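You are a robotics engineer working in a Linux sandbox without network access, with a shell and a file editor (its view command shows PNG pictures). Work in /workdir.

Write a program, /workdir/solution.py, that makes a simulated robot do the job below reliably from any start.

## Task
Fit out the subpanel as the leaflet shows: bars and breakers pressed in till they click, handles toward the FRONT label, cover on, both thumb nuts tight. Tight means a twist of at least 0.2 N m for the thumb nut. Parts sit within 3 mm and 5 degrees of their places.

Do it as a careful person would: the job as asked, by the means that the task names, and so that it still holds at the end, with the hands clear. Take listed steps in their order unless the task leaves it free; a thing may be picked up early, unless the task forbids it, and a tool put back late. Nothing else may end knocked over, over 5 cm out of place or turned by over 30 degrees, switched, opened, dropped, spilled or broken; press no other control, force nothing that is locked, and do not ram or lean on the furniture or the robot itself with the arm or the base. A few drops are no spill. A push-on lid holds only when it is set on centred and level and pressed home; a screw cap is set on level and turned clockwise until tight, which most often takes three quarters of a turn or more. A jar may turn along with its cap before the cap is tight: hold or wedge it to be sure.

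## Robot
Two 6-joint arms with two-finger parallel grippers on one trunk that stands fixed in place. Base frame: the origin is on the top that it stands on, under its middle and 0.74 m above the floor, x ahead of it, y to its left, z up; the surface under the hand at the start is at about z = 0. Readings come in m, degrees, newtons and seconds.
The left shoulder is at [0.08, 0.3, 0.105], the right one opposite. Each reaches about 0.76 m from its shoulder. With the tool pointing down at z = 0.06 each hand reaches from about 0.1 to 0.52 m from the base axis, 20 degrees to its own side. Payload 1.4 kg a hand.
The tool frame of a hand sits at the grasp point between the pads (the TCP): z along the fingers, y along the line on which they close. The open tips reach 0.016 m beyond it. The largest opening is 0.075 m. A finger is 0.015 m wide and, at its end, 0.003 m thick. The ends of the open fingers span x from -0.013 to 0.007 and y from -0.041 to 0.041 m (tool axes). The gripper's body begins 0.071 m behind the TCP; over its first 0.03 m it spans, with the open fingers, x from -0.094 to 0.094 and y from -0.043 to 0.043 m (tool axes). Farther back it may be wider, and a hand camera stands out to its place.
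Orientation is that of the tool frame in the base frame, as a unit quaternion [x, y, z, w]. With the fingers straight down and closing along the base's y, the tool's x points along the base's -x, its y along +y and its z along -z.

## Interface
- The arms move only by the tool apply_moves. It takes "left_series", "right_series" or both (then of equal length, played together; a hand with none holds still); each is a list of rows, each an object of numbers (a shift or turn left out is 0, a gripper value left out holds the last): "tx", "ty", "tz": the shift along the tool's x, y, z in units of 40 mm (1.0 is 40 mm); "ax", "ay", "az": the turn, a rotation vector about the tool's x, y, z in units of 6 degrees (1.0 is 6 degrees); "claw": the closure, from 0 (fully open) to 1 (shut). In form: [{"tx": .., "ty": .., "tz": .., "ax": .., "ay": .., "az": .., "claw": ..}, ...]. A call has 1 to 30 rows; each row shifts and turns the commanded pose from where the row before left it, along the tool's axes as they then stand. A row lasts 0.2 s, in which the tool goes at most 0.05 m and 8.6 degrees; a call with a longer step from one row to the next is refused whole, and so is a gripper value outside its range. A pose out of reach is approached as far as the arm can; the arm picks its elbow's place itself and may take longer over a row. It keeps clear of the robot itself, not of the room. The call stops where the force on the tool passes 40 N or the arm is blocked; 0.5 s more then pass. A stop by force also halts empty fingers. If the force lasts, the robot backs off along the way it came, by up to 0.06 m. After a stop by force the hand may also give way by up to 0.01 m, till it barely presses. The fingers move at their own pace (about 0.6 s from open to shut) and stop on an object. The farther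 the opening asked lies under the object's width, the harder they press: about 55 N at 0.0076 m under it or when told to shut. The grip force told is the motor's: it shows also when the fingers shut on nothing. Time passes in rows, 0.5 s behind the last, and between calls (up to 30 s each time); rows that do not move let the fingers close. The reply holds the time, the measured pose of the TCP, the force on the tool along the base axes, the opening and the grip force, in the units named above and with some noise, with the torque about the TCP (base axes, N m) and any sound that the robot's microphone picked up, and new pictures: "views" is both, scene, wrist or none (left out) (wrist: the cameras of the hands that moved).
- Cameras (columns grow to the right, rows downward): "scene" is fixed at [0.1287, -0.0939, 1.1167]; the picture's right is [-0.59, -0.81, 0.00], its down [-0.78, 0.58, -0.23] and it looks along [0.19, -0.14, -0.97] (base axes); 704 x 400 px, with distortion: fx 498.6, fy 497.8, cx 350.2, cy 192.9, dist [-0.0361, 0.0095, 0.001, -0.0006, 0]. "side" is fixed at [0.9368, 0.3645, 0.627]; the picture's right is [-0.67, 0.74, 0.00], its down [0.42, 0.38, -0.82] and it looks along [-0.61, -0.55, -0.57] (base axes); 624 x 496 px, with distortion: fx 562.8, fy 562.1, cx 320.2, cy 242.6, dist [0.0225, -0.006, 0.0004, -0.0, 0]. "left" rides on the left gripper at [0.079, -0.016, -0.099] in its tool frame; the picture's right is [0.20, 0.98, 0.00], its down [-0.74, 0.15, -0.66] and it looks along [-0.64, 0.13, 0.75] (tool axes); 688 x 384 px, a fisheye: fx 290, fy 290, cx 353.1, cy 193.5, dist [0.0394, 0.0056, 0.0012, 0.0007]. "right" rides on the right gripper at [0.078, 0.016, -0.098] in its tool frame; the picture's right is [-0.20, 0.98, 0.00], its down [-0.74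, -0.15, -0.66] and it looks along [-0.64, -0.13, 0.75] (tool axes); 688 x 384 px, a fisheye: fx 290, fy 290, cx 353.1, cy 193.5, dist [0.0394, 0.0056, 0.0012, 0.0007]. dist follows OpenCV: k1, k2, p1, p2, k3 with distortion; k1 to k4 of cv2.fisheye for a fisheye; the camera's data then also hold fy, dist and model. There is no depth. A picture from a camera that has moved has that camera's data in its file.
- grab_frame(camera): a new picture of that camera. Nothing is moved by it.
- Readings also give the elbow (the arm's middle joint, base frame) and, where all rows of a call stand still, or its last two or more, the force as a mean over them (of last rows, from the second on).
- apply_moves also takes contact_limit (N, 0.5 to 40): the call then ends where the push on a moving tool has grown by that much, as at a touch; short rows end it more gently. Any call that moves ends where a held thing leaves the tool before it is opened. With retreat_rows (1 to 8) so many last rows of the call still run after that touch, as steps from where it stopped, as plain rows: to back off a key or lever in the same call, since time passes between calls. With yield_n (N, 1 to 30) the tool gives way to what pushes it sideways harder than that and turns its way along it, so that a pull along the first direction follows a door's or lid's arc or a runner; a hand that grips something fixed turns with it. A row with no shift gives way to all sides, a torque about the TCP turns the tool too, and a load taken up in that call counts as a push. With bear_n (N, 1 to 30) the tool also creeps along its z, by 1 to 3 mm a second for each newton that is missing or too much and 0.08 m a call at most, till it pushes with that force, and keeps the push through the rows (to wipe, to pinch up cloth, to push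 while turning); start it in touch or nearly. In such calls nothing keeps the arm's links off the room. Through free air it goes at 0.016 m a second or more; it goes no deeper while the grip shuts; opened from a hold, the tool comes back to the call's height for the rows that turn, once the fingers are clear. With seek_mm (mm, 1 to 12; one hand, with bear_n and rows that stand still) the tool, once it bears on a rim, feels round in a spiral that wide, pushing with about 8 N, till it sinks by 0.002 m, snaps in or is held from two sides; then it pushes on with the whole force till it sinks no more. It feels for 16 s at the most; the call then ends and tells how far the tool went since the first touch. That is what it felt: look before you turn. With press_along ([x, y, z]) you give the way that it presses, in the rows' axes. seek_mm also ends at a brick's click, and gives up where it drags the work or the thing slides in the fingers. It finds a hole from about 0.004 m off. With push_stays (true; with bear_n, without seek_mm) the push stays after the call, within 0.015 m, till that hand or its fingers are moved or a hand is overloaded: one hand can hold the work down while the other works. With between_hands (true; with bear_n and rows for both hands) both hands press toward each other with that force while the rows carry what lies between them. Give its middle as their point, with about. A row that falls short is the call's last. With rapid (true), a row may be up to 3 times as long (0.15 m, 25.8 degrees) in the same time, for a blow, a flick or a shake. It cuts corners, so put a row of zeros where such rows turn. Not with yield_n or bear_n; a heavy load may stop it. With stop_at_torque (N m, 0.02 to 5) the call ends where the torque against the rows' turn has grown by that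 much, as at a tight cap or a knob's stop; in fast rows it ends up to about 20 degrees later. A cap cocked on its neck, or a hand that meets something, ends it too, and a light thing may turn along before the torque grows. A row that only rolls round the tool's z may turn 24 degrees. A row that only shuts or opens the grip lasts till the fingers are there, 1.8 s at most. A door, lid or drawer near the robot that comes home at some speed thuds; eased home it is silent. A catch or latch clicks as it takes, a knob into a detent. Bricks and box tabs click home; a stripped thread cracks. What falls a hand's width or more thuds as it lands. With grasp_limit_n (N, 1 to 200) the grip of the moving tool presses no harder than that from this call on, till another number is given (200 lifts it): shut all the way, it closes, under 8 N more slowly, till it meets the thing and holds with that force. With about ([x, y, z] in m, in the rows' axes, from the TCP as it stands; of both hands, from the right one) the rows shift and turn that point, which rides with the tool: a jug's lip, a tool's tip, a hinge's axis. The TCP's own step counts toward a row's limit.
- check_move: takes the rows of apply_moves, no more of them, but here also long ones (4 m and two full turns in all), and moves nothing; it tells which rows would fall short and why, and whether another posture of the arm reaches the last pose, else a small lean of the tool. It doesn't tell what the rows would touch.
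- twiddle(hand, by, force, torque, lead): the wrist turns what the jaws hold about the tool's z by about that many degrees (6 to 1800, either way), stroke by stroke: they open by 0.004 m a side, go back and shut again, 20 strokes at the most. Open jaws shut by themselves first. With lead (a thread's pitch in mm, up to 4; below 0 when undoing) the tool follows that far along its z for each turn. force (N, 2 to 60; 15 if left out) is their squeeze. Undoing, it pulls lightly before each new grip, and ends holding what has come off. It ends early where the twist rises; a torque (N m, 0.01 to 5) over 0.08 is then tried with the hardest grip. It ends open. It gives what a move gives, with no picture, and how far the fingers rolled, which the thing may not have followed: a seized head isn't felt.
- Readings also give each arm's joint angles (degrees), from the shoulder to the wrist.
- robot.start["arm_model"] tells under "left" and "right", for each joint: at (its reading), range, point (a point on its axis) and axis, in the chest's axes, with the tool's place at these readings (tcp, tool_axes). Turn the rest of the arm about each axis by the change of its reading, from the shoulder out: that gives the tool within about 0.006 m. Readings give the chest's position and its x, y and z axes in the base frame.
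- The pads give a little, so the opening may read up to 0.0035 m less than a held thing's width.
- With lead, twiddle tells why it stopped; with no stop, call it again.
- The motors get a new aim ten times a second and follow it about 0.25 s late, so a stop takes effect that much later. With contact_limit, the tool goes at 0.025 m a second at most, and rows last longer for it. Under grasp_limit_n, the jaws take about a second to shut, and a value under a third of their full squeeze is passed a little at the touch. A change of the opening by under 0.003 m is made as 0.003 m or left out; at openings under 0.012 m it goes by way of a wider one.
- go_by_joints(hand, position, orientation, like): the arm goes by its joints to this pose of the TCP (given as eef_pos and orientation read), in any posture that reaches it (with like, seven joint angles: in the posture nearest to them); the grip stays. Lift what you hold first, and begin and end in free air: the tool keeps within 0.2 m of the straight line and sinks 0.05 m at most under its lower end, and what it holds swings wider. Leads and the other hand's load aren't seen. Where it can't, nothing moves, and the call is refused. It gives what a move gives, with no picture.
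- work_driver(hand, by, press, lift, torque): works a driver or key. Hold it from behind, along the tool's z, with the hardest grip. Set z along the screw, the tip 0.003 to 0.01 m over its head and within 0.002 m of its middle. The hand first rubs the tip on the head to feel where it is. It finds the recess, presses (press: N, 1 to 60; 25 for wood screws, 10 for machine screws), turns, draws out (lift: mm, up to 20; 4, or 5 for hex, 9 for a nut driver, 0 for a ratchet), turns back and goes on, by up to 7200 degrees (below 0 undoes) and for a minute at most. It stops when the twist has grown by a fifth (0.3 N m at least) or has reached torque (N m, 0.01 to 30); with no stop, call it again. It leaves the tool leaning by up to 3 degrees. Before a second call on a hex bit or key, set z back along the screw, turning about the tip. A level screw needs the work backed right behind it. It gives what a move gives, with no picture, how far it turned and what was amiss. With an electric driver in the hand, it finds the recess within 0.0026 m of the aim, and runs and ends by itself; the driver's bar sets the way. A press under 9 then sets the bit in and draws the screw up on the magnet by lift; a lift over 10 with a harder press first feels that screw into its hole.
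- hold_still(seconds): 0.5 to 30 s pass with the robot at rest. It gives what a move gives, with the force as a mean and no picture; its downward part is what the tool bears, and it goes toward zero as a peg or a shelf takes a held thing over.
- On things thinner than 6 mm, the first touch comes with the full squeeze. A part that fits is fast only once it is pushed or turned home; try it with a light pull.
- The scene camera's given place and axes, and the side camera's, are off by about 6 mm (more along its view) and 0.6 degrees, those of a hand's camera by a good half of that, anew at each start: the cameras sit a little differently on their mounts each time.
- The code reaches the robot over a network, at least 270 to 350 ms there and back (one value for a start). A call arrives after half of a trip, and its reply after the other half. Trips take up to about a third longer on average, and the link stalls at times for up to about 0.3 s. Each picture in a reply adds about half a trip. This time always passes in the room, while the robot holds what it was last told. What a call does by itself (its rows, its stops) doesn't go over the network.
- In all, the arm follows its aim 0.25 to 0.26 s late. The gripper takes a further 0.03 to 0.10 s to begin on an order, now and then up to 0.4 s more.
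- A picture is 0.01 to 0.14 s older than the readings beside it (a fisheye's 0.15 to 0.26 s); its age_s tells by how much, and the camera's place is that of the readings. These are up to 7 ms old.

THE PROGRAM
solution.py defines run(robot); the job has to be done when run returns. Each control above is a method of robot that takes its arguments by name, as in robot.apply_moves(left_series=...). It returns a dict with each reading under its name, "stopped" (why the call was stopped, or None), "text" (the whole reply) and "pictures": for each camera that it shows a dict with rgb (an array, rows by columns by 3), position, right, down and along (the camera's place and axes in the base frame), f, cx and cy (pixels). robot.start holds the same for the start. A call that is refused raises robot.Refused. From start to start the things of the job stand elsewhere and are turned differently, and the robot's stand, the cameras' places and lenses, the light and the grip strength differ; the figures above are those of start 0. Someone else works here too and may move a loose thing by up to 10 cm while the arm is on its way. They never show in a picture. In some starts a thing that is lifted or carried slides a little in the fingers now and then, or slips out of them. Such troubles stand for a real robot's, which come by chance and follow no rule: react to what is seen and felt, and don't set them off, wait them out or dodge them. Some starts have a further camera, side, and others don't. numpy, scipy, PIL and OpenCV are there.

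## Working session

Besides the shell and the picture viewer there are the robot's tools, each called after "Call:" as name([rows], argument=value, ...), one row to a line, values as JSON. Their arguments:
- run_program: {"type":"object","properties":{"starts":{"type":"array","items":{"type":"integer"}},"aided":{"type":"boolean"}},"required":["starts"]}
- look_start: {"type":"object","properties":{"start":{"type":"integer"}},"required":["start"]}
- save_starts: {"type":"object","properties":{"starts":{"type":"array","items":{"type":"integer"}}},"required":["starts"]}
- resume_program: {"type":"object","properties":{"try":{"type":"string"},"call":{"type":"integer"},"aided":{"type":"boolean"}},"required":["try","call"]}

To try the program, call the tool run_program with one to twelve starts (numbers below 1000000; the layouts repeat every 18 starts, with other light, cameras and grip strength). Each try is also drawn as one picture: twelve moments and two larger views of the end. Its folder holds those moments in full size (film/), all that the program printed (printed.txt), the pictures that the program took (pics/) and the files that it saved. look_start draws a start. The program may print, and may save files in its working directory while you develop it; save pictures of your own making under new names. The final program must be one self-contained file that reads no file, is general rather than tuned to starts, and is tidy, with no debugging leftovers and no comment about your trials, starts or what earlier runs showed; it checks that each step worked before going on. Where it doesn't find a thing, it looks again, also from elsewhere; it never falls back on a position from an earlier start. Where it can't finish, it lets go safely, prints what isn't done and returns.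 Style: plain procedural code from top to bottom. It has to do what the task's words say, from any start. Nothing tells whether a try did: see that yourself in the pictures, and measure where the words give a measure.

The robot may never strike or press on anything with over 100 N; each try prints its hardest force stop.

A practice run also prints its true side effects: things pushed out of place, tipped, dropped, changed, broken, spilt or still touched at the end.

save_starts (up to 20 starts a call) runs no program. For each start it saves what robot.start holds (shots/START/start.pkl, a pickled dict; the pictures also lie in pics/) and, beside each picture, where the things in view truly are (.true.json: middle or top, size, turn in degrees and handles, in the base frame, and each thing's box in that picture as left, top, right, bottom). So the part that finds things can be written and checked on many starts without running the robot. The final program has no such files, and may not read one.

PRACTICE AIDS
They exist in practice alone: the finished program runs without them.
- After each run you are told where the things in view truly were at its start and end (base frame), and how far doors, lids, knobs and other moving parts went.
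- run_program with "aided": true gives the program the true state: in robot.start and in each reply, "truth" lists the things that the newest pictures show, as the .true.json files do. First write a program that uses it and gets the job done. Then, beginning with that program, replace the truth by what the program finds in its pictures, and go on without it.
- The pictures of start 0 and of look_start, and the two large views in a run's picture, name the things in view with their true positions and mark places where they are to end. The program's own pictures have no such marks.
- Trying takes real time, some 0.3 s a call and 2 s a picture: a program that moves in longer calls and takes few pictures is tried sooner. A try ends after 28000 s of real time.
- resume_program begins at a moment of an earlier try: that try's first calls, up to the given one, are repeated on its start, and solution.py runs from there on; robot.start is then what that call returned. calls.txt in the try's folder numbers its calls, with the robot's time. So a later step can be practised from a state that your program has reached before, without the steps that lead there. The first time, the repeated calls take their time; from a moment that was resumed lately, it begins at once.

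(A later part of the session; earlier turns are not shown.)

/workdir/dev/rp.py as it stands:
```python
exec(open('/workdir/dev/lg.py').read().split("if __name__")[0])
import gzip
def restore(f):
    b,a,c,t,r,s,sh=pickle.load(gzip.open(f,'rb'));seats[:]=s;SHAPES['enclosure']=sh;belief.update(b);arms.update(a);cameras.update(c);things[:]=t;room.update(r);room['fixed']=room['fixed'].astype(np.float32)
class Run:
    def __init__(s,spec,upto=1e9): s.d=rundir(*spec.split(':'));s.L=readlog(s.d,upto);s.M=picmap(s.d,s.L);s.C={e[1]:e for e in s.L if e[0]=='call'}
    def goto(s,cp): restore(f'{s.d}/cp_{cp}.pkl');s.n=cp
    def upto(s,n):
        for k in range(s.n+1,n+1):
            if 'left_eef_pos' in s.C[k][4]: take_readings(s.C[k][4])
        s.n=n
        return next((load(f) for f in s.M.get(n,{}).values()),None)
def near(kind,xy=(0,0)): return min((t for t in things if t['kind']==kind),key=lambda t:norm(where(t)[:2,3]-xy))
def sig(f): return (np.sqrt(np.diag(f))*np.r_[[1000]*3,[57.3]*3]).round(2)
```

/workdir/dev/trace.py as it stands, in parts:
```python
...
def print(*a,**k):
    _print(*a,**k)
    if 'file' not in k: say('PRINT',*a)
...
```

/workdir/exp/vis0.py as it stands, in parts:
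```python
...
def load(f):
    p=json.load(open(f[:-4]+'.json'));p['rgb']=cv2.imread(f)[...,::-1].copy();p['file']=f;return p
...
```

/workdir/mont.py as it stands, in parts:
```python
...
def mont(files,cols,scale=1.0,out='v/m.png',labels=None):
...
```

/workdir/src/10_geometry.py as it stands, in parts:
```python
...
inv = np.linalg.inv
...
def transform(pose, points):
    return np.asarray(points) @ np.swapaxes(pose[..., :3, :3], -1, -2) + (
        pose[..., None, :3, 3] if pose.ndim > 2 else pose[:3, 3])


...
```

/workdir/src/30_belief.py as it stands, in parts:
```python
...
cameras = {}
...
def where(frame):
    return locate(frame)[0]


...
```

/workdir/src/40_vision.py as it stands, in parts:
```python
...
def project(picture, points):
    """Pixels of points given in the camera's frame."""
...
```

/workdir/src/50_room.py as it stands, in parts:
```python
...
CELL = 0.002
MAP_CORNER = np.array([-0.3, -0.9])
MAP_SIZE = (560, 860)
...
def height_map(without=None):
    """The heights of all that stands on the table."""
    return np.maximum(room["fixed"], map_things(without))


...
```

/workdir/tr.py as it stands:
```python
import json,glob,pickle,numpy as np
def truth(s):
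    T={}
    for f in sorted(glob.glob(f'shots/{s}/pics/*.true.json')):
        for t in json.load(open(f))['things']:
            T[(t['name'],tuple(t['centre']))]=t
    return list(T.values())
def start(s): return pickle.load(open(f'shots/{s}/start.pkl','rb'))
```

Call:
run_program(starts=[56,57,58,59,60,61,62,63], aided=true)

```text
start 56: the program ran to its end; ended at 2961 s after 772 calls; force stops 0; side effects: none; picture: runs/030_start56/film.png
truly, at the start (base frame, m): subpanel enclosure middle [0.247, -0.033, 0.033], turned -92.0 degrees; panel cover middle [0.478, -0.073, 0.01], turned -90.0 degrees; brass ground bar middle [0.483, 0.2, 0.008], turned -86.0 degrees; silver neutral bar middle [0.473, -0.316, 0.008], turned -92.0 degrees; green double breaker middle [0.386, -0.308, 0.033], turned -91.0 degrees; red twenty amp breaker middle [0.289, 0.177, 0.033], turned -83.0 degrees; red twenty amp breaker middle [0.276, -0.247, 0.033], turned -89.0 degrees; blue fifteen amp breaker middle [0.172, 0.215, 0.033], turned -100.0 degrees; yellow twenty five amp breaker middle [0.388, 0.17, 0.033], turned -87.0 degrees; blue fifteen amp breaker middle [0.255, -0.305, 0.033], turned -104.0 degrees; blue fifteen amp breaker middle [0.163, 0.278, 0.033], turned -115.0 degrees; red twenty amp breaker middle [0.394, 0.218, 0.033], turned -83.0 degrees; yellow twenty five amp breaker middle [0.25, -0.374, 0.033], turned -99.0 degrees; red twenty amp breaker middle [0.332, 0.335, 0.012], turned 12.0 degrees; blue fifteen amp breaker middle [0.382, -0.365, 0.033], turned -83.0 degrees; thumb nut middle [0.423, 0.302, 0.008], turned -80.0 degrees
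truly, at the end (base frame, m): subpanel enclosure middle [0.248, -0.034, 0.033], turned -92.0 degrees; panel cover middle [0.478, -0.073, 0.01], turned -90.0 degrees; brass ground bar middle [0.221, 0.008, 0.015], turned 89.0 degrees; silver neutral bar middle [0.309, -0.065, 0.038], turned -92.0 degrees; green double breaker middle [0.386, -0.308, 0.033], turned -91.0 degrees; red twenty amp breaker middle [0.289, 0.177, 0.033], turned -83.0 degrees; red twenty amp breaker middle [0.276, -0.247, 0.033], turned -89.0 degrees; blue fifteen amp breaker middle [0.172, 0.215, 0.033], turned -100.0 degrees; yellow twenty five amp breaker middle [0.388, 0.17, 0.033], turned -87.0 degrees; blue fifteen amp breaker middle [0.255, -0.305, 0.033], turned -104.0 degrees; blue fifteen amp breaker middle [0.163, 0.278, 0.033], turned -115.0 degrees; red twenty amp breaker middle [0.394, 0.218, 0.033], turned -83.0 degrees; yellow twenty five amp breaker middle [0.25, -0.374, 0.033], turned -99.0 degrees; red twenty amp breaker middle [0.332, 0.335, 0.012], turned 12.0 degrees; blue fifteen amp breaker middle [0.382, -0.365, 0.033], turned -83.0 degrees; thumb nut middle [0.423, 0.302, 0.008], turned -80.0 degrees
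Setback: dropped for practice
Setback: no part that is due is found within reach
Setback: no part that is due is found within reach
Setback: no part that is due is found within reach
Setback: the brass part is not seen where it should be
Setback: no part that is due is found within reach
Setback: the brass part is not seen where it should be
Setback: the brass part is not seen where it should be
Setback: the brass part is not seen where it should be
Setback: the brass part is not seen where it should be
Setback: the brass part is not seen where it should be
Setback: the brass part is not of the colour, or not the way round, that it seemed
Setback: no part that is due is found within reach
Setback: the brass part is not seen where it should be
Setback: the fingers did not get round the part
Not done: brass, green, red, red, blue, yellow, blue, blue, red, yellow, red, blue, cover, nut, nut

start 57: the program ran to its end; ended at 875 s after 279 calls; force stops 0; side effects: none; picture: runs/030_start57/film.png
truly, at the start (base frame, m): subpanel enclosure middle [0.259, -0.042, 0.033], turned -96.0 degrees; panel cover middle [0.469, -0.029, 0.01], turned -89.0 degrees; brass ground bar middle [0.482, 0.245, 0.008], turned -94.0 degrees; silver neutral bar middle [0.546, -0.267, 0.005], turned 103.0 degrees; green double breaker middle [0.373, -0.283, 0.033], turned -93.0 degrees; red twenty amp breaker middle [0.232, 0.175, 0.033], turned -93.0 degrees; red twenty amp breaker middle [0.241, -0.26, 0.033], turned -100.0 degrees; blue fifteen amp breaker middle [0.265, 0.23, 0.033], turned -98.0 degrees; yellow twenty five amp breaker middle [0.39, 0.176, 0.033], turned -93.0 degrees; blue fifteen amp breaker middle [0.265, -0.305, 0.033], turned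 -90.0 degrees; blue fifteen amp breaker middle [0.273, 0.283, 0.033], turned -97.0 degrees; red twenty amp breaker middle [0.378, 0.229, 0.033], turned -85.0 degrees; yellow twenty five amp breaker middle [0.251, -0.37, 0.012], turned -1.0 degrees; red twenty amp breaker middle [0.408, 0.322, 0.033], turned -93.0 degrees; blue fifteen amp breaker middle [0.459, -0.389, 0.033], turned -104.0 degrees; thumb nut middle [0.546, 0.183, 0.008], turned -71.0 degrees
truly, at the end (base frame, m): subpanel enclosure middle [0.259, -0.042, 0.033], turned -96.0 degrees; panel cover middle [0.469, -0.029, 0.01], turned -89.0 degrees; brass ground bar middle [0.2, -0.005, 0.038], turned -96.0 degrees; silver neutral bar middle [0.495, -0.274, 0.04], turned -130.0 degrees; green double breaker middle [0.373, -0.283, 0.033], turned -93.0 degrees; red twenty amp breaker middle [0.232, 0.175, 0.033], turned -93.0 degrees; red twenty amp breaker middle [0.241, -0.26, 0.033], turned -100.0 degrees; blue fifteen amp breaker middle [0.265, 0.23, 0.033], turned -98.0 degrees; yellow twenty five amp breaker middle [0.39, 0.176, 0.033], turned -93.0 degrees; blue fifteen amp breaker middle [0.265, -0.305, 0.033], turned -90.0 degrees; blue fifteen amp breaker middle [0.273, 0.283, 0.033], turned -97.0 degrees; red twenty amp breaker middle [0.378, 0.229, 0.033], turned -85.0 degrees; yellow twenty five amp breaker middle [0.251, -0.37, 0.012], turned -1.0 degrees; red twenty amp breaker middle [0.408, 0.322, 0.033], turned -93.0 degrees; blue fifteen amp breaker middle [0.459, -0.389, 0.033], turned -104.0 degrees; thumb nut middle [0.546, 0.183, 0.008], turned -71.0 degrees
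Setback: the silver part is not seen where it should be
Setback: the silver part is not of the colour, or not the way round, that it seemed
Setback: the silver part is not of the colour, or not the way round, that it seemed
Setback: the silver part is not of the colour, or not the way round, that it seemed
Setback: the silver part is not of the colour, or not the way round, that it seemed
Setback: the silver part is not of the colour, or not the way round, that it seemed
Setback: the silver part is not of the colour, or not the way round, that it seemed
Setback: the silver part is not seen where it should be
Setback: the silver part is not of the colour, or not the way round, that it seemed
Setback: the silver part is not of the colour, or not the way round, that it seemed
Not done: silver, green, red, red, blue, yellow, blue, blue, red, yellow, red, blue, cover, nut, nut

start 58: the program ran to its end; ended at 674 s after 219 calls; force stops 2, the hardest at 57 N; side effects: fret low1 tipped; fret high3 tipped; fret low1 was pushed out of place; fret high3 was pushed out of place; picture: runs/030_start58/film.png
truly, at the start (base frame, m): subpanel enclosure middle [0.25, -0.283, 0.033], turned -88.0 degrees; panel cover middle [0.445, -0.29, 0.01], turned -90.0 degrees; brass ground bar middle [0.395, -0.038, 0.005], turned -62.0 degrees; silver neutral bar middle [0.513, -0.528, 0.008], turned -108.0 degrees; green double breaker middle [0.352, -0.536, 0.033], turned -97.0 degrees; red twenty amp breaker middle [0.214, -0.072, 0.033], turned -80.0 degrees; red twenty amp breaker middle [0.242, -0.493, 0.033], turned -83.0 degrees; blue fifteen amp breaker middle [0.12, -0.075, 0.033], turned -80.0 degrees; yellow twenty five amp breaker middle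 [0.317, -0.074, 0.033], turned -89.0 degrees; blue fifteen amp breaker middle [0.122, -0.559, 0.033], turned -97.0 degrees; blue fifteen amp breaker middle [0.173, -0.022, 0.033], turned -92.0 degrees; red twenty amp breaker middle [0.316, -0.027, 0.033], turned -82.0 degrees; yellow twenty five amp breaker middle [0.153, -0.635, 0.033], turned -87.0 degrees; red twenty amp breaker middle [0.272, 0.041, 0.033], turned -108.0 degrees; blue fifteen amp breaker middle [0.26, -0.622, 0.033], turned -83.0 degrees; thumb nut middle [0.454, 0.004, 0.008], turned -110.0 degrees
truly, at the end (base frame, m): subpanel enclosure middle [0.25, -0.283, 0.033], turned -88.0 degrees; panel cover middle [0.445, -0.29, 0.01], turned -90.0 degrees; brass ground bar middle [0.162, 0.137, 0.008], turned 162.0 degrees; silver neutral bar middle [0.314, -0.31, 0.038], turned -88.0 degrees; green double breaker middle [0.352, -0.536, 0.033], turned -97.0 degrees; red twenty amp breaker middle [0.214, -0.072, 0.033], turned -80.0 degrees; red twenty amp breaker middle [0.242, -0.493, 0.033], turned -83.0 degrees; blue fifteen amp breaker middle [0.12, -0.075, 0.033], turned -80.0 degrees; yellow twenty five amp breaker middle [0.317, -0.074, 0.033], turned -89.0 degrees; blue fifteen amp breaker middle [0.122, -0.559, 0.033], turned -97.0 degrees; blue fifteen amp breaker middle [0.196, 0.055, 0.033], turned -22.0 degrees; red twenty amp breaker middle [0.316, -0.027, 0.033], turned -82.0 degrees; yellow twenty five amp breaker middle [0.153, -0.635, 0.033], turned -87.0 degrees; red twenty amp breaker middle [0.272, 0.041, 0.033], turned -108.0 degrees; blue fifteen amp breaker middle [0.26, -0.622, 0.033], turned -83.0 degrees; thumb nut middle [0.454, 0.004, 0.008], turned -110.0 degrees
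Setback: the brass part is not seen where it should be
Setback: no clear way was found
Setback: no clear way was found
Setback: no clear way was found
Setback: no clear way was found
Setback: no clear way was found
Setback: no clear way was found
Setback: the brass part is not seen where it should be
Setback: the brass part is not seen where it should be
Setback: the fingers did not get round the part
Setback: the fingers did not get round the part
Setback: the fingers did not get round the part
Not done: brass, green, red, red, blue, yellow, blue, blue, red, yellow, red, blue, cover, nut, nut

start 59: the program ran to its end; ended at 2885 s after 1066 calls; force stops 0; side effects: none; picture: runs/030_start59/film.png
truly, at the start (base frame, m): subpanel enclosure middle [0.28, -0.284, 0.033], turned -94.0 degrees; panel cover middle [0.495, -0.29, 0.01], turned -90.0 degrees; brass ground bar middle [0.484, 0.005, 0.008], turned -77.0 degrees; silver neutral bar middle [0.476, -0.558, 0.008], turned -73.0 degrees; green double breaker middle [0.401, -0.526, 0.025], turned -102.0 degrees; red twenty amp breaker middle [0.259, -0.074, 0.033], turned -90.0 degrees; red twenty amp breaker middle [0.161, -0.508, 0.033], turned -58.0 degrees; blue fifteen amp breaker middle [0.271, -0.022, 0.033], turned -85.0 degrees; yellow twenty five amp breaker middle [0.366, -0.083, 0.033], turned -90.0 degrees; blue fifteen amp breaker middle [0.274, -0.535, 0.033], turned -104.0 degrees; blue fifteen amp breaker middle [0.166, -0.02, 0.033], turned -64.0 degrees; red twenty amp breaker middle [0.382, -0.036, 0.033], turned -86.0 degrees; yellow twenty five amp breaker middle [0.234, -0.603, 0.033], turned -95.0 degrees; red twenty amp breaker middle [0.351, 0.054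, 0.033], turned -113.0 degrees; blue fifteen amp breaker middle [0.391, -0.615, 0.033], turned -88.0 degrees; thumb nut middle [0.436, 0.024, 0.008], turned 48.0 degrees
truly, at the end (base frame, m): subpanel enclosure middle [0.279, -0.284, 0.033], turned -94.0 degrees; panel cover middle [0.278, -0.283, 0.062], turned -94.0 degrees; brass ground bar middle [0.22, -0.25, 0.038], turned 86.0 degrees; silver neutral bar middle [0.339, -0.318, 0.038], turned 86.0 degrees; green double breaker middle [0.288, -0.157, 0.043], turned -94.0 degrees; red twenty amp breaker middle [0.286, -0.195, 0.043], turned -94.0 degrees; red twenty amp breaker middle [0.272, -0.398, 0.043], turned -94.0 degrees; blue fifteen amp breaker middle [0.279, -0.297, 0.043], turned -94.0 degrees; yellow twenty five amp breaker middle [0.273, -0.373, 0.043], turned -94.0 degrees; blue fifteen amp breaker middle [0.27, -0.423, 0.043], turned -94.0 degrees; blue fifteen amp breaker middle [0.282, -0.246, 0.043], turned -94.0 degrees; red twenty amp breaker middle [0.284, -0.221, 0.043], turned -94.0 degrees; yellow twenty five amp breaker middle [0.28, -0.271, 0.043], turned -94.0 degrees; red twenty amp breaker middle [0.275, -0.347, 0.043], turned -94.0 degrees; blue fifteen amp breaker middle [0.277, -0.322, 0.043], turned -94.0 degrees; thumb nut middle [0.226, -0.13, 0.063], turned 145.0 degrees
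Setback: a part has slipped out of the fingers
Setback: dropped for practice
Setback: something is in the way of the yellow part
Setback: the red part is not seen where it should be
Setback: dropped for practice
Setback: the nut did not take on its stud
Setback: the nut did not take on its stud
Setback: the nut did not take on its stud
Setback: the nut did not take on its stud
Setback: the nut did not take on its stud
Setback: the nut did not take on its stud
Setback: the nut did not take on its stud
Setback: the nut did not take on its stud
Setback: the nut did not take on its stud
Setback: the nut did not take on its stud
The subpanel is fitted out.

start 60: the program ran to its end; ended at 6947 s after 2067 calls; force stops 0; side effects: none; picture: runs/030_start60/film.png
truly, at the start (base frame, m): subpanel enclosure middle [0.238, -0.197, 0.033], turned -91.0 degrees; panel cover middle [0.44, -0.191, 0.01], turned -89.0 degrees; brass ground bar middle [0.408, 0.063, 0.008], turned -95.0 degrees; silver neutral bar middle [0.414, -0.45, 0.008], turned -89.0 degrees; green double breaker middle [0.35, -0.438, 0.033], turned -91.0 degrees; red twenty amp breaker middle [0.231, 0.019, 0.033], turned -89.0 degrees; red twenty amp breaker middle [0.218, -0.4, 0.033], turned -90.0 degrees; blue fifteen amp breaker middle [0.194, 0.084, 0.033], turned -97.0 degrees; yellow twenty five amp breaker middle [0.334, 0.031, 0.033], turned -88.0 degrees; blue fifteen amp breaker middle [0.233, -0.452, 0.033], turned -110.0 degrees; blue fifteen amp breaker middle [0.227, 0.178, 0.033], turned -99.0 degrees; red twenty amp breaker middle [0.31, 0.086, 0.033], turned -95.0 degrees; yellow twenty five amp breaker middle [0.125, -0.468, 0.033], turned -59.0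 degrees; red twenty amp breaker middle [0.408, 0.146, 0.033], turned -76.0 degrees; blue fifteen amp breaker middle [0.404, -0.525, 0.033], turned -82.0 degrees; thumb nut middle [0.458, 0.016, 0.008], turned -88.0 degrees
truly, at the end (base frame, m): subpanel enclosure middle [0.238, -0.197, 0.033], turned -91.0 degrees; panel cover middle [0.239, -0.198, 0.062], turned -91.0 degrees; brass ground bar middle [0.177, -0.166, 0.038], turned -91.0 degrees; silver neutral bar middle [0.299, -0.229, 0.038], turned 89.0 degrees; green double breaker middle [0.241, -0.07, 0.043], turned -91.0 degrees; red twenty amp breaker middle [0.24, -0.108, 0.043], turned -92.0 degrees; red twenty amp breaker middle [0.235, -0.311, 0.043], turned -91.0 degrees; blue fifteen amp breaker middle [0.238, -0.21, 0.043], turned -91.0 degrees; yellow twenty five amp breaker middle [0.238, -0.184, 0.043], turned -92.0 degrees; blue fifteen amp breaker middle [0.239, -0.159, 0.043], turned -92.0 degrees; blue fifteen amp breaker middle [0.237, -0.235, 0.043], turned -93.0 degrees; red twenty amp breaker middle [0.239, -0.134, 0.043], turned -91.0 degrees; yellow twenty five amp breaker middle [0.236, -0.286, 0.043], turned -91.0 degrees; red twenty amp breaker middle [0.236, -0.261, 0.043], turned -91.0 degrees; blue fifteen amp breaker middle [0.235, -0.337, 0.043], turned -92.0 degrees; thumb nut middle [0.178, -0.046, 0.063], turned -161.0 degrees
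Setback: the silver bar did not click in
Setback: the silver bar did not click in
Setback: the fingers did not get round the part
Setback: the yellow part is not seen where it should be
Setback: dropped for practice
Setback: the yellow part is not seen where it should be
Setback: a part has slipped out of the fingers
Setback: a part has slipped out of the fingers
Setback: the nut did not take on its stud
Setback: dropped for practice
Setback: the nut part is not of the colour, or not the way round, that it seemed
Setback: the nut part is not of the colour, or not the way round, that it seemed
Setback: the nut part is not seen where it should be
Setback: no part that is due is found within reach
Setback: no part that is due is found within reach
Setback: no part that is due is found within reach
Setback: no part that is due is found within reach

start 61: the program ran to its end; ended at 2452 s after 936 calls; force stops 0; side effects: none; picture: runs/030_start61/film.png
truly, at the start (base frame, m): subpanel enclosure middle [0.264, -0.193, 0.033], turned -94.0 degrees; panel cover middle [0.483, -0.202, 0.01], turned -90.0 degrees; brass ground bar middle [0.469, 0.075, 0.005], turned -76.0 degrees; silver neutral bar middle [0.454, -0.433, 0.008], turned -103.0 degrees; green double breaker middle [0.373, -0.434, 0.033], turned -88.0 degrees; red twenty amp breaker middle [0.239, 0.012, 0.033], turned -96.0 degrees; red twenty amp breaker middle [0.261, -0.41, 0.033], turned -98.0 degrees; blue fifteen amp breaker middle [0.278, 0.073, 0.033], turned -107.0 degrees; yellow twenty five amp breaker middle [0.35, 0.015, 0.033], turned -86.0 degrees; blue fifteen amp breaker middle [0.265, -0.455, 0.033], turned -90.0 degrees; blue fifteen amp breaker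 middle [0.268, 0.154, 0.033], turned -122.0 degrees; red twenty amp breaker middle [0.38, 0.075, 0.033], turned -90.0 degrees; yellow twenty five amp breaker middle [0.223, -0.523, 0.012], turned 86.0 degrees; red twenty amp breaker middle [0.383, 0.144, 0.033], turned -73.0 degrees; blue fifteen amp breaker middle [0.413, -0.526, 0.012], turned -169.0 degrees; thumb nut middle [0.542, 0.015, 0.008], turned -93.0 degrees
truly, at the end (base frame, m): subpanel enclosure middle [0.264, -0.193, 0.033], turned -94.0 degrees; panel cover middle [0.263, -0.192, 0.062], turned -94.0 degrees; brass ground bar middle [0.204, -0.158, 0.038], turned 86.0 degrees; silver neutral bar middle [0.324, -0.227, 0.038], turned -94.0 degrees; green double breaker middle [0.273, -0.066, 0.043], turned -94.0 degrees; red twenty amp breaker middle [0.268, -0.129, 0.043], turned -94.0 degrees; red twenty amp breaker middle [0.27, -0.104, 0.043], turned -94.0 degrees; blue fifteen amp breaker middle [0.267, -0.155, 0.043], turned -95.0 degrees; yellow twenty five amp breaker middle [0.258, -0.281, 0.043], turned -94.0 degrees; blue fifteen amp breaker middle [0.263, -0.205, 0.043], turned -94.0 degrees; blue fifteen amp breaker middle [0.261, -0.231, 0.043], turned -94.0 degrees; red twenty amp breaker middle [0.26, -0.256, 0.043], turned -95.0 degrees; yellow twenty five amp breaker middle [0.265, -0.18, 0.043], turned -93.0 degrees; red twenty amp breaker middle [0.256, -0.307, 0.043], turned -93.0 degrees; blue fifteen amp breaker middle [0.254, -0.332, 0.043], turned -94.0 degrees; thumb nut middle [0.317, -0.347, 0.063], turned -84.0 degrees
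Setback: dropped for practice
Setback: dropped for practice
Setback: a part has slipped out of the fingers
The subpanel is fitted out.

start 62: the program ran to its end; ended at 2371 s after 853 calls; force stops 0; side effects: none; picture: runs/030_start62/film.png
truly, at the start (base frame, m): subpanel enclosure middle [0.299, -0.292, 0.033], turned -93.0 degrees; panel cover middle [0.495, -0.29, 0.01], turned -90.0 degrees; brass ground bar middle [0.48, 0.018, 0.008], turned -65.0 degrees; silver neutral bar middle [0.474, -0.599, 0.008], turned -112.0 degrees; green double breaker middle [0.395, -0.544, 0.033], turned -84.0 degrees; red twenty amp breaker middle [0.143, -0.089, 0.033], turned -67.0 degrees; red twenty amp breaker middle [0.133, -0.45, 0.033], turned -66.0 degrees; blue fifteen amp breaker middle [0.236, -0.063, 0.012], turned -97.0 degrees; yellow twenty five amp breaker middle [0.392, -0.079, 0.033], turned -79.0 degrees; blue fifteen amp breaker middle [0.228, -0.522, 0.033], turned -99.0 degrees; blue fifteen amp breaker middle [0.262, 0.037, 0.033], turned -108.0 degrees; red twenty amp breaker middle [0.402, -0.019, 0.033], turned -83.0 degrees; yellow twenty five amp breaker middle [0.208, -0.602, 0.033], turned -70.0 degrees; red twenty amp breaker middle [0.395, 0.041, 0.033], turned -77.0 degrees; blue fifteen amp breaker middle [0.392, -0.635, 0.012], turned 16.0 degrees; thumb nut middle [0.537, -0.063, 0.008], turned -164.0 degrees
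truly, at the end (base frame, m): subpanel enclosure middle [0.299, -0.292, 0.033], turned -93.0 degrees; panel cover middle [0.3, -0.292, 0.062], turned -93.0 degrees; brass ground bar middle [0.239, -0.259, 0.038], turned 87.0 degrees; silver neutral bar middle [0.36, -0.325, 0.038], turned 87.0 degrees; green double breaker middle [0.305, -0.165, 0.043], turned -93.0 degrees; red twenty amp breaker middle [0.296, -0.355, 0.043], turned -94.0 degrees; red twenty amp breaker middle [0.304, -0.203, 0.043], turned -94.0 degrees; blue fifteen amp breaker middle [0.293, -0.431, 0.043], turned -94.0 degrees; yellow twenty five amp breaker middle [0.3, -0.279, 0.043], turned -93.0 degrees; blue fifteen amp breaker middle [0.297, -0.33, 0.043], turned -93.0 degrees; blue fifteen amp breaker middle [0.301, -0.254, 0.043], turned -93.0 degrees; red twenty amp breaker middle [0.302, -0.228, 0.043], turned -94.0 degrees; yellow twenty five amp breaker middle [0.295, -0.38, 0.043], turned -93.0 degrees; red twenty amp breaker middle [0.294, -0.406, 0.043], turned -93.0 degrees; blue fifteen amp breaker middle [0.299, -0.304, 0.043], turned -93.0 degrees; thumb nut middle [0.243, -0.139, 0.063], turned 21.0 degrees
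Setback: no part that is due is found within reach
Setback: no part that is due is found within reach
Setback: no part that is due is found within reach
Setback: no part that is due is found within reach
Setback: no part that is due is found within reach
Setback: no part that is due is found within reach
Setback: no part that is due is found within reach
Setback: the green part is not seen where it should be
Setback: dropped for practice
The subpanel is fitted out.

start 63: the program ran to its end; ended at 976 s after 246 calls; force stops 0; side effects: none; picture: runs/030_start63/film.png
truly, at the start (base frame, m): subpanel enclosure middle [0.21, -0.038, 0.033], turned -93.0 degrees; panel cover middle [0.437, -0.055, 0.01], turned -100.0 degrees; brass ground bar middle [0.477, 0.21, 0.008], turned -90.0 degrees; silver neutral bar middle [0.463, -0.305, 0.008], turned -84.0 degrees; green double breaker middle [0.392, -0.288, 0.033], turned -95.0 degrees; red twenty amp breaker middle [0.177, 0.169, 0.033], turned -90.0 degrees; red twenty amp breaker middle [0.253, -0.249, 0.033], turned -89.0 degrees; blue fifteen amp breaker middle [0.275, 0.178, 0.033], turned -93.0 degrees; yellow twenty five amp breaker middle [0.382, 0.176, 0.033], turned -89.0 degrees; blue fifteen amp breaker middle [0.263, -0.302, 0.033], turned -94.0 degrees; blue fifteen amp breaker middle [0.203, 0.289, 0.012], turned 107.0 degrees; red twenty amp breaker middle [0.353, 0.22, 0.033], turned -91.0 degrees; yellow twenty five amp breaker middle [0.29, -0.375, 0.012], turned 140.0 degrees; red twenty amp breaker middle [0.341, 0.309, 0.033], turned -121.0 degrees; blue fifteen amp breaker middle [0.403, -0.399, 0.033], turned -91.0 degrees; thumb nut middle [0.537, 0.244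, 0.008], turned -118.0 degrees
truly, at the end (base frame, m): subpanel enclosure middle [0.21, -0.038, 0.033], turned -93.0 degrees; panel cover middle [0.437, -0.055, 0.01], turned -100.0 degrees; brass ground bar middle [0.15, -0.005, 0.038], turned -93.0 degrees; silver neutral bar middle [0.398, -0.187, 0.008], turned -38.0 degrees; green double breaker middle [0.392, -0.288, 0.033], turned -95.0 degrees; red twenty amp breaker middle [0.177, 0.169, 0.033], turned -90.0 degrees; red twenty amp breaker middle [0.253, -0.249, 0.033], turned -89.0 degrees; blue fifteen amp breaker middle [0.275, 0.178, 0.033], turned -93.0 degrees; yellow twenty five amp breaker middle [0.382, 0.176, 0.033], turned -89.0 degrees; blue fifteen amp breaker middle [0.263, -0.302, 0.033], turned -94.0 degrees; blue fifteen amp breaker middle [0.203, 0.289, 0.012], turned 107.0 degrees; red twenty amp breaker middle [0.353, 0.22, 0.033], turned -91.0 degrees; yellow twenty five amp breaker middle [0.29, -0.375, 0.012], turned 140.0 degrees; red twenty amp breaker middle [0.341, 0.309, 0.033], turned -121.0 degrees; blue fifteen amp breaker middle [0.403, -0.399, 0.033], turned -91.0 degrees; thumb nut middle [0.537, 0.244, 0.008], turned -118.0 degrees
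Setback: dropped for practice
Setback: no part that is due is found within reach
Setback: no part that is due is found within reach
Setback: no part that is due is found within reach
Setback: no part that is due is found within reach
Setback: no part that is due is found within reach
Setback: no part that is due is found within reach
Setback: no part that is due is found within reach
Setback: no part that is due is found within reach
Setback: no part that is due is found within reach
Setback: no part that is due is found within reach
Setback: no part that is due is found within reach
Setback: no part that is due is found within reach
Setback: no part that is due is found within reach
Not done: silver, green, red, red, blue, yellow, blue, blue, red, yellow, red, blue, cover, nut, nut
```

```bash
cd /workdir; python dev/tv.py 30 | sed -E 's/\|[0-9]+ (re|bl|ye|gr)[0-9][LR](\/[0-9]+)? >t?[0-9]+ ([|])/\3/g; s/\|[0-9]+ (re|bl|ye|gr)[0-9][LR](\/[0-9]+)? >t?[0-9]+ ([|])/\3/g; s/no that is due is found within rea/NOPLAN/g' | cut -c1-2300
```

```text
030_start56 |0 SURVEY 114:real 486 |114 br0L >t0 |135 br0L >t0 |151 br0L >0 LOST brass [184.  -2.  98.] !161:dropped for practice |164 SURVEY 186:real 652 |186 si0R >1 !212:NOPLAN |215 SURVEY 222:real 732 !222:NOPLAN |222 SURVEY 250:recover brass 4 score 0.95 up [0.3 -0.9 0.4] [603. 579. 36.] 252:real 875 !252:NOPLAN |252 SURVEY 281:recover brass 6 score 1.05 up [-0.0 -0.8 0.5] [594. 569. 44.] 283:real 1007 |283 br0L/18 LOST brass [588. 573.  41.] !287:brass is not seen |290 SURVEY 322:recover brass 6 score 1.02 up [-0.0 -0.8 0.6] [597. 569. 43.] 325:real 1144 !325:NOPLAN |325 SURVEY 358:recover brass 6 score 1.06 up [-0.1 -0.9 0.5] [598. 562. 45.] 360:real 1274 |360 br0L/18 LOST brass [591. 562.  40.] !364:brass is not seen |367 SURVEY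 401:recover brass 6 score 1.11 up [-0.1 -0.9 0.5] [599. 568. 42.] 403:real 1419 |403 br0L/12 LOST brass [592. 568.  37.] !407:brass is not seen |410 SURVEY 445:recover brass 6 score 1.02 up [0.1 0.9 0.5] [607. 547. 41.] 448:real 1565 |448 br1L/12 LOST brass [599. 547.  37.] !452:brass is not seen |455 SURVEY 490:recover brass 6 score 1.02 up [-0.1 0.9 -0.4] [606. 559. 42.] 493:real 1705 |493 br1L/6 LOST brass [614. 559.  45.] !498:brass is not seen |501 SURVEY 537:recover brass 6 score 0.99 up [-0.0 1.0 -0.3] [609. 571. 43.] 540:real 1853 |540 br1L LOST brass [617. 571.  45.] !544:brass is not seen |547 SURVEY 584:recover brass 6 score 1.11 up [-0.0 0.9 -0.4] [624. 562. 40.] 587:real 2006 |587 br1L/6 !590:brass is not of colour, or not way !593:NOPLAN |596 SURVEY 635:recover brass 6 score 1.06 up [-0.1 -1.0 0.2] [625. 562. 44.] 638:real 2165 |638 br0L/6 LOST brass [617. 561.  42.] !642:brass is not seen |645 SURVEY 681:recover brass 6 score 1.08 up [-0.1 -1.0 0.1] [626. 563. 44.] 755:recover brass 6 score 1.25 up [0.1 -1.0 -0.1] [220. 9. 16.] 758:real 2510 MAKESHIFT |758 br2R/3 !767:fingers did not get round !772:Not done: brass, green, red, red,  END real 2539 cpu 898 t 2961

030_start57 |0 SURVEY 104:real 417 |104 br0L >0 |134 si1R LOST silver [ 476. -196.    5.] !140:silver is not seen |143 SURVEY 152:real 512 |152 si1R >t4 |171 si4R !173:silver is not of colour, or not wa |176 si4R !178:silver is not of colour, or not wa |181 si4R/6 !183:silver is not of colour, or not wa |186 si4R !188:silver is not of colour, or not wa |191 si4R >t4 |207 si4R !209:silver is not of colour, or not wa |212 si4R >t4 |228 si4R !231:silver is not of colour, or not wa |234 si4R LOST silver [ 485. -273.   39.] !237:silver is not seen |240 SURVEY 249:real 700 |249 si4R >t4 |267 si4R !269:silver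 is not of colour, or not wa |272 si4R !274:silver is not of colour, or not wa !279:Not done: silver, green, red, red, END real 757 cpu 149 t 874

030_start58 |0 SURVEY 53:real 254 |53 si0R/12 >1 |77 br1R >t4 |93 br4L LOST brass [187. 190.  45.] !104:brass is not seen |107 SURVEY !108:no clear way was found |111 SURVEY !111:no clear way was found |114 SURVEY !114:no clear way was found |117 SURVEY !117:no clear way was found |120 SURVEY !120:no clear way was found |123 SURVEY !123:no clear way was found |126 SURVEY 135:real 470 |135 br2L/6 >t2 |152 br2R LOST brass [130.  72.  16.] !160:brass is not seen |163 SURVEY 173:real 555 |173 br2L LOST brass [130.  70.  16.] !177:brass is not seen |180 SURVEY 189:real 591 |189 br2R !195:fingers did not get round |198 br2R !204:fingers did not get round |207 br2R !213:fingers did not get round !219:Not done: brass, green, red, red,  END real 636 cpu 119 t 674

030_start59 |0 SURVEY 45:real 237 |45 br0R >0 |73 si0R/6 >1 |180 bl0R >5 |203 ye0R >10 LOST yellow [ 271. -370.   76.] !214:a has slipped out of fingers |217 SURVEY 245:recover yellow 6 score 1.20 up [0.0 0.1 1.0] [ 273. -371. 46.] 247:real 679 |247 ye0R >6 LOST yellow [ 280. -270.  107.] !258:dropped for practice |261 SURVEY 289:recover yellow 6 score 0.71 up [-1.0 -0.0 -0.2] [ 277. -307. 38.] 291:real 802 |360 ye0R >10 |467 ye1L >t0 |487 ye0R >6 !506:something is in way of yellow >6 |529 re2R LOST red [342.  47.  12.] !532:red is not seen |535 SURVEY 544:real 1296 |588 co0R >13 LOST cover [ 284. -284.  130.] !598:dropped for practice |601 SURVEY 638:recover cover 6 score 1.13 up [0.0 -0.1 1.0] [ 296. -285. 82.] 640:real 1522 |640 co0R >13 |663 nu0R >14 !688:nut did not take on its stud >15 !701:nut did not take on its stud >14 !721:nut did not take on its stud >15 !743:nut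 did not take on its stud >14 !763:nut did not take on its stud >15 !776:nut did not take on its stud >t0 |787 nu0R >14 817:tighten |889 nu0R >t0 |908 nu0R >15 !930:nut did not take on its stud >15 !946:nut did not take on its stud >15 !962:nut did not take on its stud >15 !975:nut did not take on its stud >15 993:tighten !1066:The subpanel is fitted out. END real 2717 cpu 343 t 2884

030_start60 |0 SURVEY 44:real 200 |44 si0R/6 >1 !74:silver bar did not click in >1 !93:silver bar did not click in >1 |112 br0R >0 |235 ye0R >6 |340 re0R/6 !347:fingers did not get round |350 ye0R LOST yellow [ 120. -474.    0.] !355:yellow is not seen |358 SURVEY 365:real 854 |434 bl0R >8 |530 ye0R >10 LOST yellow [ 234. -290.  105.] !541:dropped for practice |544 SURVEY 574:recover yellow 6 score 1.24 up [-0.6 0.7 -0.5] [ 358. -260. 22.] 576:real 1314 |576 ye3R/18 LOST yellow [ 369. -233.   37.] !579:yellow is not seen |582 SURVEY 611:recover yellow 6 score 1.89 up [0.9 -0.3 -0.1] [ 383. -253. 24.] 613:real 1421 |613 ye2R >t2 LOST yellow [ 377. -430.   95.] !622:a has slipped out of fingers |625 SURVEY 632:real 1460 |648 ye1R >t0 LOST yellow [ 327. -461.   53.] !657:a has slipped out of fingers |660 SURVEY 667:real 1529 |707 co0R >13 |730 nu0R >15 !757:nut did not take on its stud >14 LOST nut [ 239. -101.  122.] !762:dropped for practice |765 SURVEY 807:recover nut 6 score 0.38 up [-0.9 0.4 0.0] [ 230. -185. 67.] 818:recover nut 6 score 0.40 up [-0.5 0.9 0.2] [ 225. -286. 70.] 895:recover nut 6 score 0.42 up [1.0 0.0 -0.3] [ 228. -191. 69.] 906:recover nut 6 score 0.40 up [0.7 0.0 0.7] [ 225. -293. 66.] 997:recover nut 6 score 0.54 up [-0.6 0.8 -0.1] [ 226. -287. 67.] 999:real 2323 |999 nu2R/6 !1001:nut is not of colour, or not way r MAKESHIFT |1004 nu2R/38 !1006:nut is not of colour, or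 not way r MAKESHIFT |1009 nu2R/37 LOST nut [ 221. -286.   65.] !1012:nut is not seen |1015 SURVEY 1054:recover nut 6 score 0.53 up [-0.3 0.9 -0.0] [ 226. -288. 69.] 1123:recover nut 6 score 0.39 up [0.8 0.6 -0.2] [ 228. -189. 68.] 1134:recover nut 6 score 0.39 up [-0.2 -0.6 0.8] [ 228. -290. 65.] 1226:recover nut 6 score 0.50 up [0.6 0.1 0.8] [ 227. -292. 64.] 1228:nut real 2903 |1228 nu0L >14 1252:tighten !1321:NOPLAN |1324 SURVEY 1362:recover nut 6 score 0.44 up [-0.2 0.9 0.4] [ 224. -291. 70.] 1430:recover nut 6 score 0.41 up [0.9 0.1 -0.3] [ 229. -191. 69.] 1441:recover nut 6 score 0.43 up [-0.4 0.9 0.1] [ 225. -287. 68.] 1531:recover nut 6 score 0.54 up [-0.6 0.8 -0.1] [ 226. -288. 69.] 1533:nut real 3789 !1533:NOPLAN |1533 SURVEY 1569:recover nut 6 score 0.56 up [-0.3 1.0 -0.0] [ 225. -288. 70.] 1634:recover nut 6 score 0.43 up [0.9 0.0 -0.3] [ 229. -190. 69.] 1645:re

030_start61 |0 SURVEY 47:real 225 |47 si0R >1 |72 br1R >t4 |88 br4R >t0 |104 br0R >0 |158 ye0R >6 LOST yellow [324. -59. 104.] !168:dropped for practice |171 SURVEY 204:recover yellow 6 score 1.01 up [0.8 0.6 0.4] [283. -44. 51.] 207:real 588 |283 re0R >3 |385 bl0R >8 |476 re0R >11 |573 ye2R >t0 |618 co0R >13 |650 nu0R >15 660:thud LOST nut [ 441. -402.  106.] !660:dropped for practice |663 SURVEY 670:real 1483 |670 nu0R >14 696:tighten |786 nu0L >t0 |811 nu0R LOST nut [221.  82.  24.] !822:a has slipped out of fingers |825 SURVEY 835:real 1927 |835 nu0R >15 866:tighten !936:The subpanel is fitted out. END real 2280 cpu 260 t 2452

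030_start62 |0 SURVEY 53:real 212 |53 br0R/6 >0 !82:NOPLAN |85 SURVEY 96:real 317 !96:NOPLAN |96 SURVEY 103:real 341 !103:NOPLAN |103 SURVEY 110:real 364 !110:NOPLAN |110 SURVEY 117:real 395 !117:NOPLAN |117 SURVEY 124:real 416 !124:NOPLAN |124 SURVEY 131:real 439 !131:NOPLAN |131 SURVEY 138:real 473 |138 si0R >1 |246 re0R >9 |349 re0R >t0 |391 gr0R LOST green [ 405. -547.   -0.] !394:green is not seen |397 SURVEY 403:real 1009 |467 bl0R >7 |542 co0R >13 LOST cover [ 427. -284.  122.] !552:dropped for practice |555 SURVEY 596:recover cover 6 score 0.93 up [0.0 0.3 0.9] [ 470. -292. 35.] 598:real 1416 |598 co0R/6 >13 |621 nu0R/6 >14 644:tighten |720 nu0R >t0 |737 nu0R >t0 |754 nu0R >15 780:tighten !853:The subpanel is fitted out. END real 2193 cpu 268 t 2371

030_start63 |0 SURVEY 42:real 183 |42 br0L >0 |74 si0R >1 86:thud LOST silver [ 375. -170.   94.] !86:dropped for practice |89 SURVEY 107:real 343 !107:NOPLAN |107 SURVEY 119:real 382 !119:NOPLAN |119 SURVEY 136:real 448 !136:NOPLAN |136 SURVEY 143:real 472 !143:NOPLAN |143 SURVEY 150:real 494 !150:NOPLAN |150 SURVEY 164:real 544 !164:NOPLAN |164 SURVEY 171:real 568 !171:NOPLAN |171 SURVEY 187:real 639 !187:NOPLAN |187 SURVEY 200:real 689 !200:NOPLAN |200 SURVEY 207:real 710 !207:NOPLAN |207 SURVEY 224:real 786 !224:NOPLAN |224 SURVEY 231:real 812 !231:NOPLAN |231 SURVEY 246:real 889 !246:NOPLAN !246:Not done: silver, green, red, red, END real 892 cpu 242 t 975
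```

```bash
cd /workdir; python dev/tv.py 30:58 0-53 'inspect' | cut -c1-120; python dev/tv.py 30:58 77-219 'inspect' | cut -c1-140 | head -90
```

```text
[0] == survey ['blue' 'brass' 'cover' 'green' 'nut' 'red' 'silver' 'yellow' 'enclosure']
[5] found enclosure enclosure 0 0 [ 265 -274] su 0.61 sc 0.92
[5] found cover cover 0 0 [ 461 -279] su 1.00 sc 1.46
[29] found nut nut 0 0 [461 9] su 0.98 sc 1.00
[29] found brass brass 1 1 [402 -34] su 0.89 sc 0.92
[31] found silver silver 0 0 [ 528 -520] su 0.73 sc 0.88
[31] found nut nut 0 0 [ 472 -569] su 0.95 sc 0.82
[33] found green green 0 0 [ 366 -532] su 0.82 sc 0.77
[33] found blue blue 0 0 [ 275 -621] su 0.81 sc 0.70
[35] found blue blue 0 0 [180 -19] su 0.75 sc 0.58
[35] found red red 0 0 [279 46] su 0.92 sc 0.43
[35] found red red 0 0 [325 -23] su 0.77 sc 0.33
[37] found red red 0 0 [ 255 -490] su 0.83 sc 0.78
[37] found yellow yellow 0 0 [ 167 -634] su 0.79 sc 0.70
[37] found blue blue 0 0 [ 135 -558] su 0.82 sc 0.50
[43] found red red 0 0 [222 -69] su 0.71 sc 0.48
[43] found yellow yellow 0 0 [325 -69] su 0.71 sc 0.33
[50] found blue blue 0 0 [126 -73] su 0.79 sc 0.35
[53] surveyed missing [] real 254
[53] == silver st0 [ 527 -522] right g16/12 cost 1.6 real 258 cpu 58 t 231
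[77] look sil 0.56/2.0/458 enc 0.60/1.4/1811
[77] off [0.2 -0.3 0.4 -0.4 -0.3 -0.5]
[77] == brass st1 [409 -28] right g73/0 cost 4.9 real 306 cpu 63 t 288
[79] look bra 0.88/2.0/529
[81] look bra 0.90/1.2/594
[82] down [1.8 0 0 -0.1 0.1 -0.3]
[83] width 0.0143
[85] look bra 0.94/3.7/392
[85] goal table st4 [182 180] in hand [-2.3 -1.2 0.7 1.2 -0.5 0.6]
[87] look bra 0.90/1.6/268
[93] look bra 0.60/1.8/406
[93] == brass st4 [186 198] left g27/0 cost 3.3 real 348 cpu 67 t 326
[99] look bra 0.71/4.0/59
[100] >> stopped in row 4 (left hand): the force on the tool passed its limit at 44 N (the readings are from after the stop); the commanded 
[101] look bra 0.55/2.0/72
[102] >> stopped in row 8 (left hand): the force on the tool passed its limit at 57 N (the readings are from after the stop); the commanded 
[103] look bra 0.36/4.0/57 BAD
[104] look bra 0.30/2.5/52 BAD
[104] LOST brass [187. 190. 45.]
[104] PRINT Setback: the brass part is not seen where it should be
[104] == draw back
[107] == survey ['brass']
[108] PRINT Setback: no clear way was found
[108] == draw back
[111] == survey ['brass']
[111] PRINT Setback: no clear way was found
[111] == draw back
[114] == survey ['brass']
[114] PRINT Setback: no clear way was found
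[114] == draw back
[117] == survey ['brass']
[117] PRINT Setback: no clear way was found
[117] == draw back
[120] == survey ['brass']
[120] PRINT Setback: no clear way was found
[120] == draw back
[123] == survey ['brass']
[123] PRINT Setback: no clear way was found
[123] == draw back
[126] == survey ['brass']
[133] found brass brass 2 2 [165 54] su 0.83 sc 0.80
[135] surveyed missing [] real 470
[135] == brass st2 [165 54] left g35/6 cost 7.4 real 473 cpu 91 t 439
[138] look bra 0.69/2.2/197
[140] look bra 0.73/2.1/211
[141] down [0.6 -2.1 0.3 -6 0 0]
[142] width 0.0095
[144] look bra 0.52/1.9/135
[144] goal table st2 [130 70] in hand [-0.4 -0.2 -0.9 -0.6 -2.8 0.2]
[146] look bra 0.63/1.3/131
[152] look bra 0.76/2.3/202
[152] == brass st2 [130 71] right g32/0 cost 5.3 real 505 cpu 95 t 479
[157] look bra 0.45/5.0/150
[159] look bra 0.28/2.0/134 BAD
[160] look bra 0.31/1.7/138 BAD
[160] LOST brass [130. 72. 16.]
[160] PRINT Setback: the brass part is not seen where it should be
[160] == draw back
[163] == survey ['brass']
[171] found brass brass 2 2 [131 71] su 0.90 sc 0.97
[173] surveyed missing [] real 555
[173] == brass st2 [130 70] left g31/0 cost 6.8 real 556 cpu 107 t 553
[176] look bra 0.01/1.0/160 BAD
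[177] look bra 0.01/0.5/159 BAD
[177] LOST brass [130. 70. 16.]
[177] PRINT Setback: the brass part is not seen where it should be
[177] == draw back
[180] == survey ['brass']
[186] found brass brass 2 2 [166 142] su 0.87 sc 0.95
[189] surveyed missing [] real 591
[189] == brass st2 [166 142] right g31/0 cost 6.4 real 594 cpu 113 t 605
[192] look bra 0.63/5.4/143
[193] >> right hand out of reach approached as far as the arm can: row 3 (row 3: the arm would meet the robot's body; short by 0.005 m and 1
[194] look bra 0.70/1.8/140
[195] >> right hand out of reach approached as far as the arm can: row 2 (row 2: the arm would meet the robot's body; short by 0.006 m and 1
[195] PRINT Setback: the fingers did not get round the part
[195] == draw back
[198] == brass st2 [167 141] right g31/0 cost 6.9 real 609 cpu 115 t 630
[201] look bra 0.69/1.1/216
[202] >> right hand out of reach approached as far as the arm can: row 5 (row 5: the arm would meet the robot's body; short by 0.004 m and 0
[203] look bra 0.67/1.7/150
[204] >> right hand out of reach approached as far as the arm can: row 2 (row 2: the arm would meet the robot's body; short by 0.005 m and 1
[204] PRINT Setback: the fingers did not get round the part
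[204] == draw back
[207] == brass st2 [168 140] right g31/0 cost 7.8 real 621 cpu 118 t 646
[210] look bra 0.79/1.7/215
[211] >> right hand out of reach approached as far as the arm can: row 4 (row 4: the arm would meet the robot's body; short by 0.004 m and 0
[212] look bra 0.66/1.8/147
[213] >> right hand out of reach approached as far as the arm can: row 2 (row 2: the arm would meet the robot's body; short by 0.006 m and 1
[213] PRINT Setback: the fingers did not get round the part
```

View /workdir/runs/030_start58/film.png

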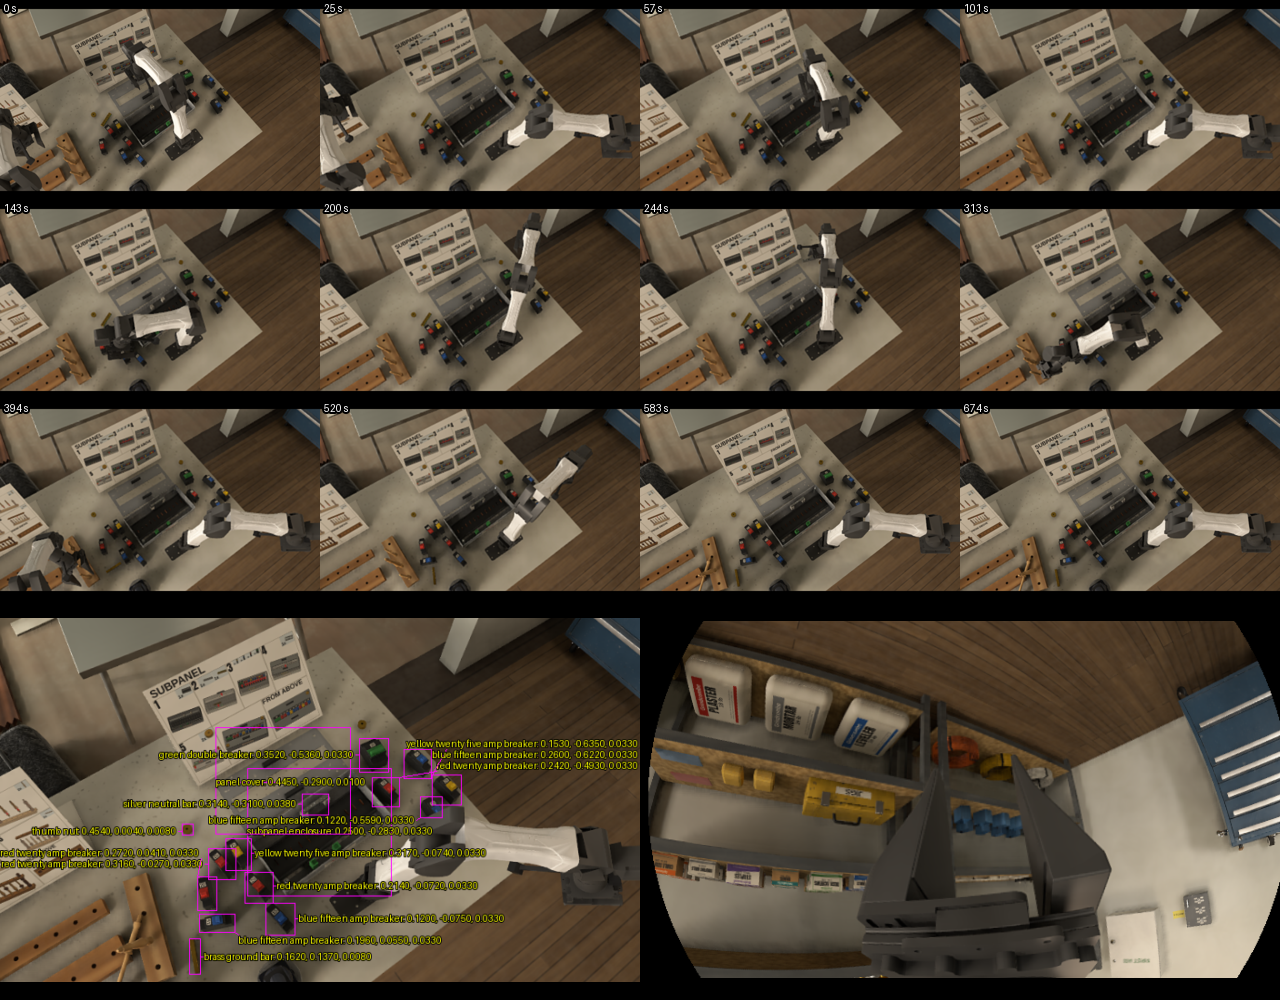

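```bash
cd /workdir; cat > dev/hm.py <<'EOF'
# python dev/hm.py RUN:START CP[,CP] : height map beside the rectified scene picture
exec(open('/workdir/dev/rp.py').read())
ims=[];lab=[]
for spec in sys.argv[1:]:
    run,st,cp=spec.split(':');R=Run(run+':'+st,int(cp)+1);R.goto(int(cp))
    c=max(k for k in R.M if k<=int(cp) and 'scene' in R.M[k]);pic=load(R.M[c]['scene'])
    spots=MAP_CORNER+CELL*np.stack(np.indices(MAP_SIZE),-1);px=project(pic,transform(inv(where(cameras['scene'])),np.pad(spots,((0,0),(0,0),(0,1))).reshape(-1,3))).reshape(*MAP_SIZE,2).astype(np.float32)
    im=cv2.remap((255*(pic['rgb'][...,::-1]/255.)**.7).astype(np.uint8),px,None,cv2.INTER_LINEAR)
    H=height_map();col=cv2.applyColorMap(np.uint8(np.clip(H/.3,0,1)*255),cv2.COLORMAP_JET);ov=np.where((H>0)[...,None],(.5*im+.5*col),im).astype(np.uint8)
    for a in (im,ov): ims.append(np.ascontiguousarray(a[140:480,70:760][::-1,::-1]));lab.append(f'{spec} pic {c}')
mont(ims,2,1,'v/m1.png',lab)
EOF
OMP_NUM_THREADS=1 python dev/hm.py 30:58:93 30:62:82 30:63:107 2>&1 | tail -3; ls runs/030_start62/cp_* | head -5; cp v/m1.png v/m2.png; python dev/lg.py 30:58 87,93,99,101,103 "plain=1,cols=3,z=0.8"; python - <<'EOF'
import sys;sys.path.insert(0,'/workdir')
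from tr import truth
for t in truth(4):
    if not any(k in t['name'] for k in ('breaker','bar','nut','cover','enclosure')): print(t['name'],t['centre'],t['size'],t['yaw'])
EOF
```

```text
runs/030_start62/cp_0.pkl
runs/030_start62/cp_103.pkl
runs/030_start62/cp_110.pkl
runs/030_start62/cp_117.pkl
runs/030_start62/cp_124.pkl
```

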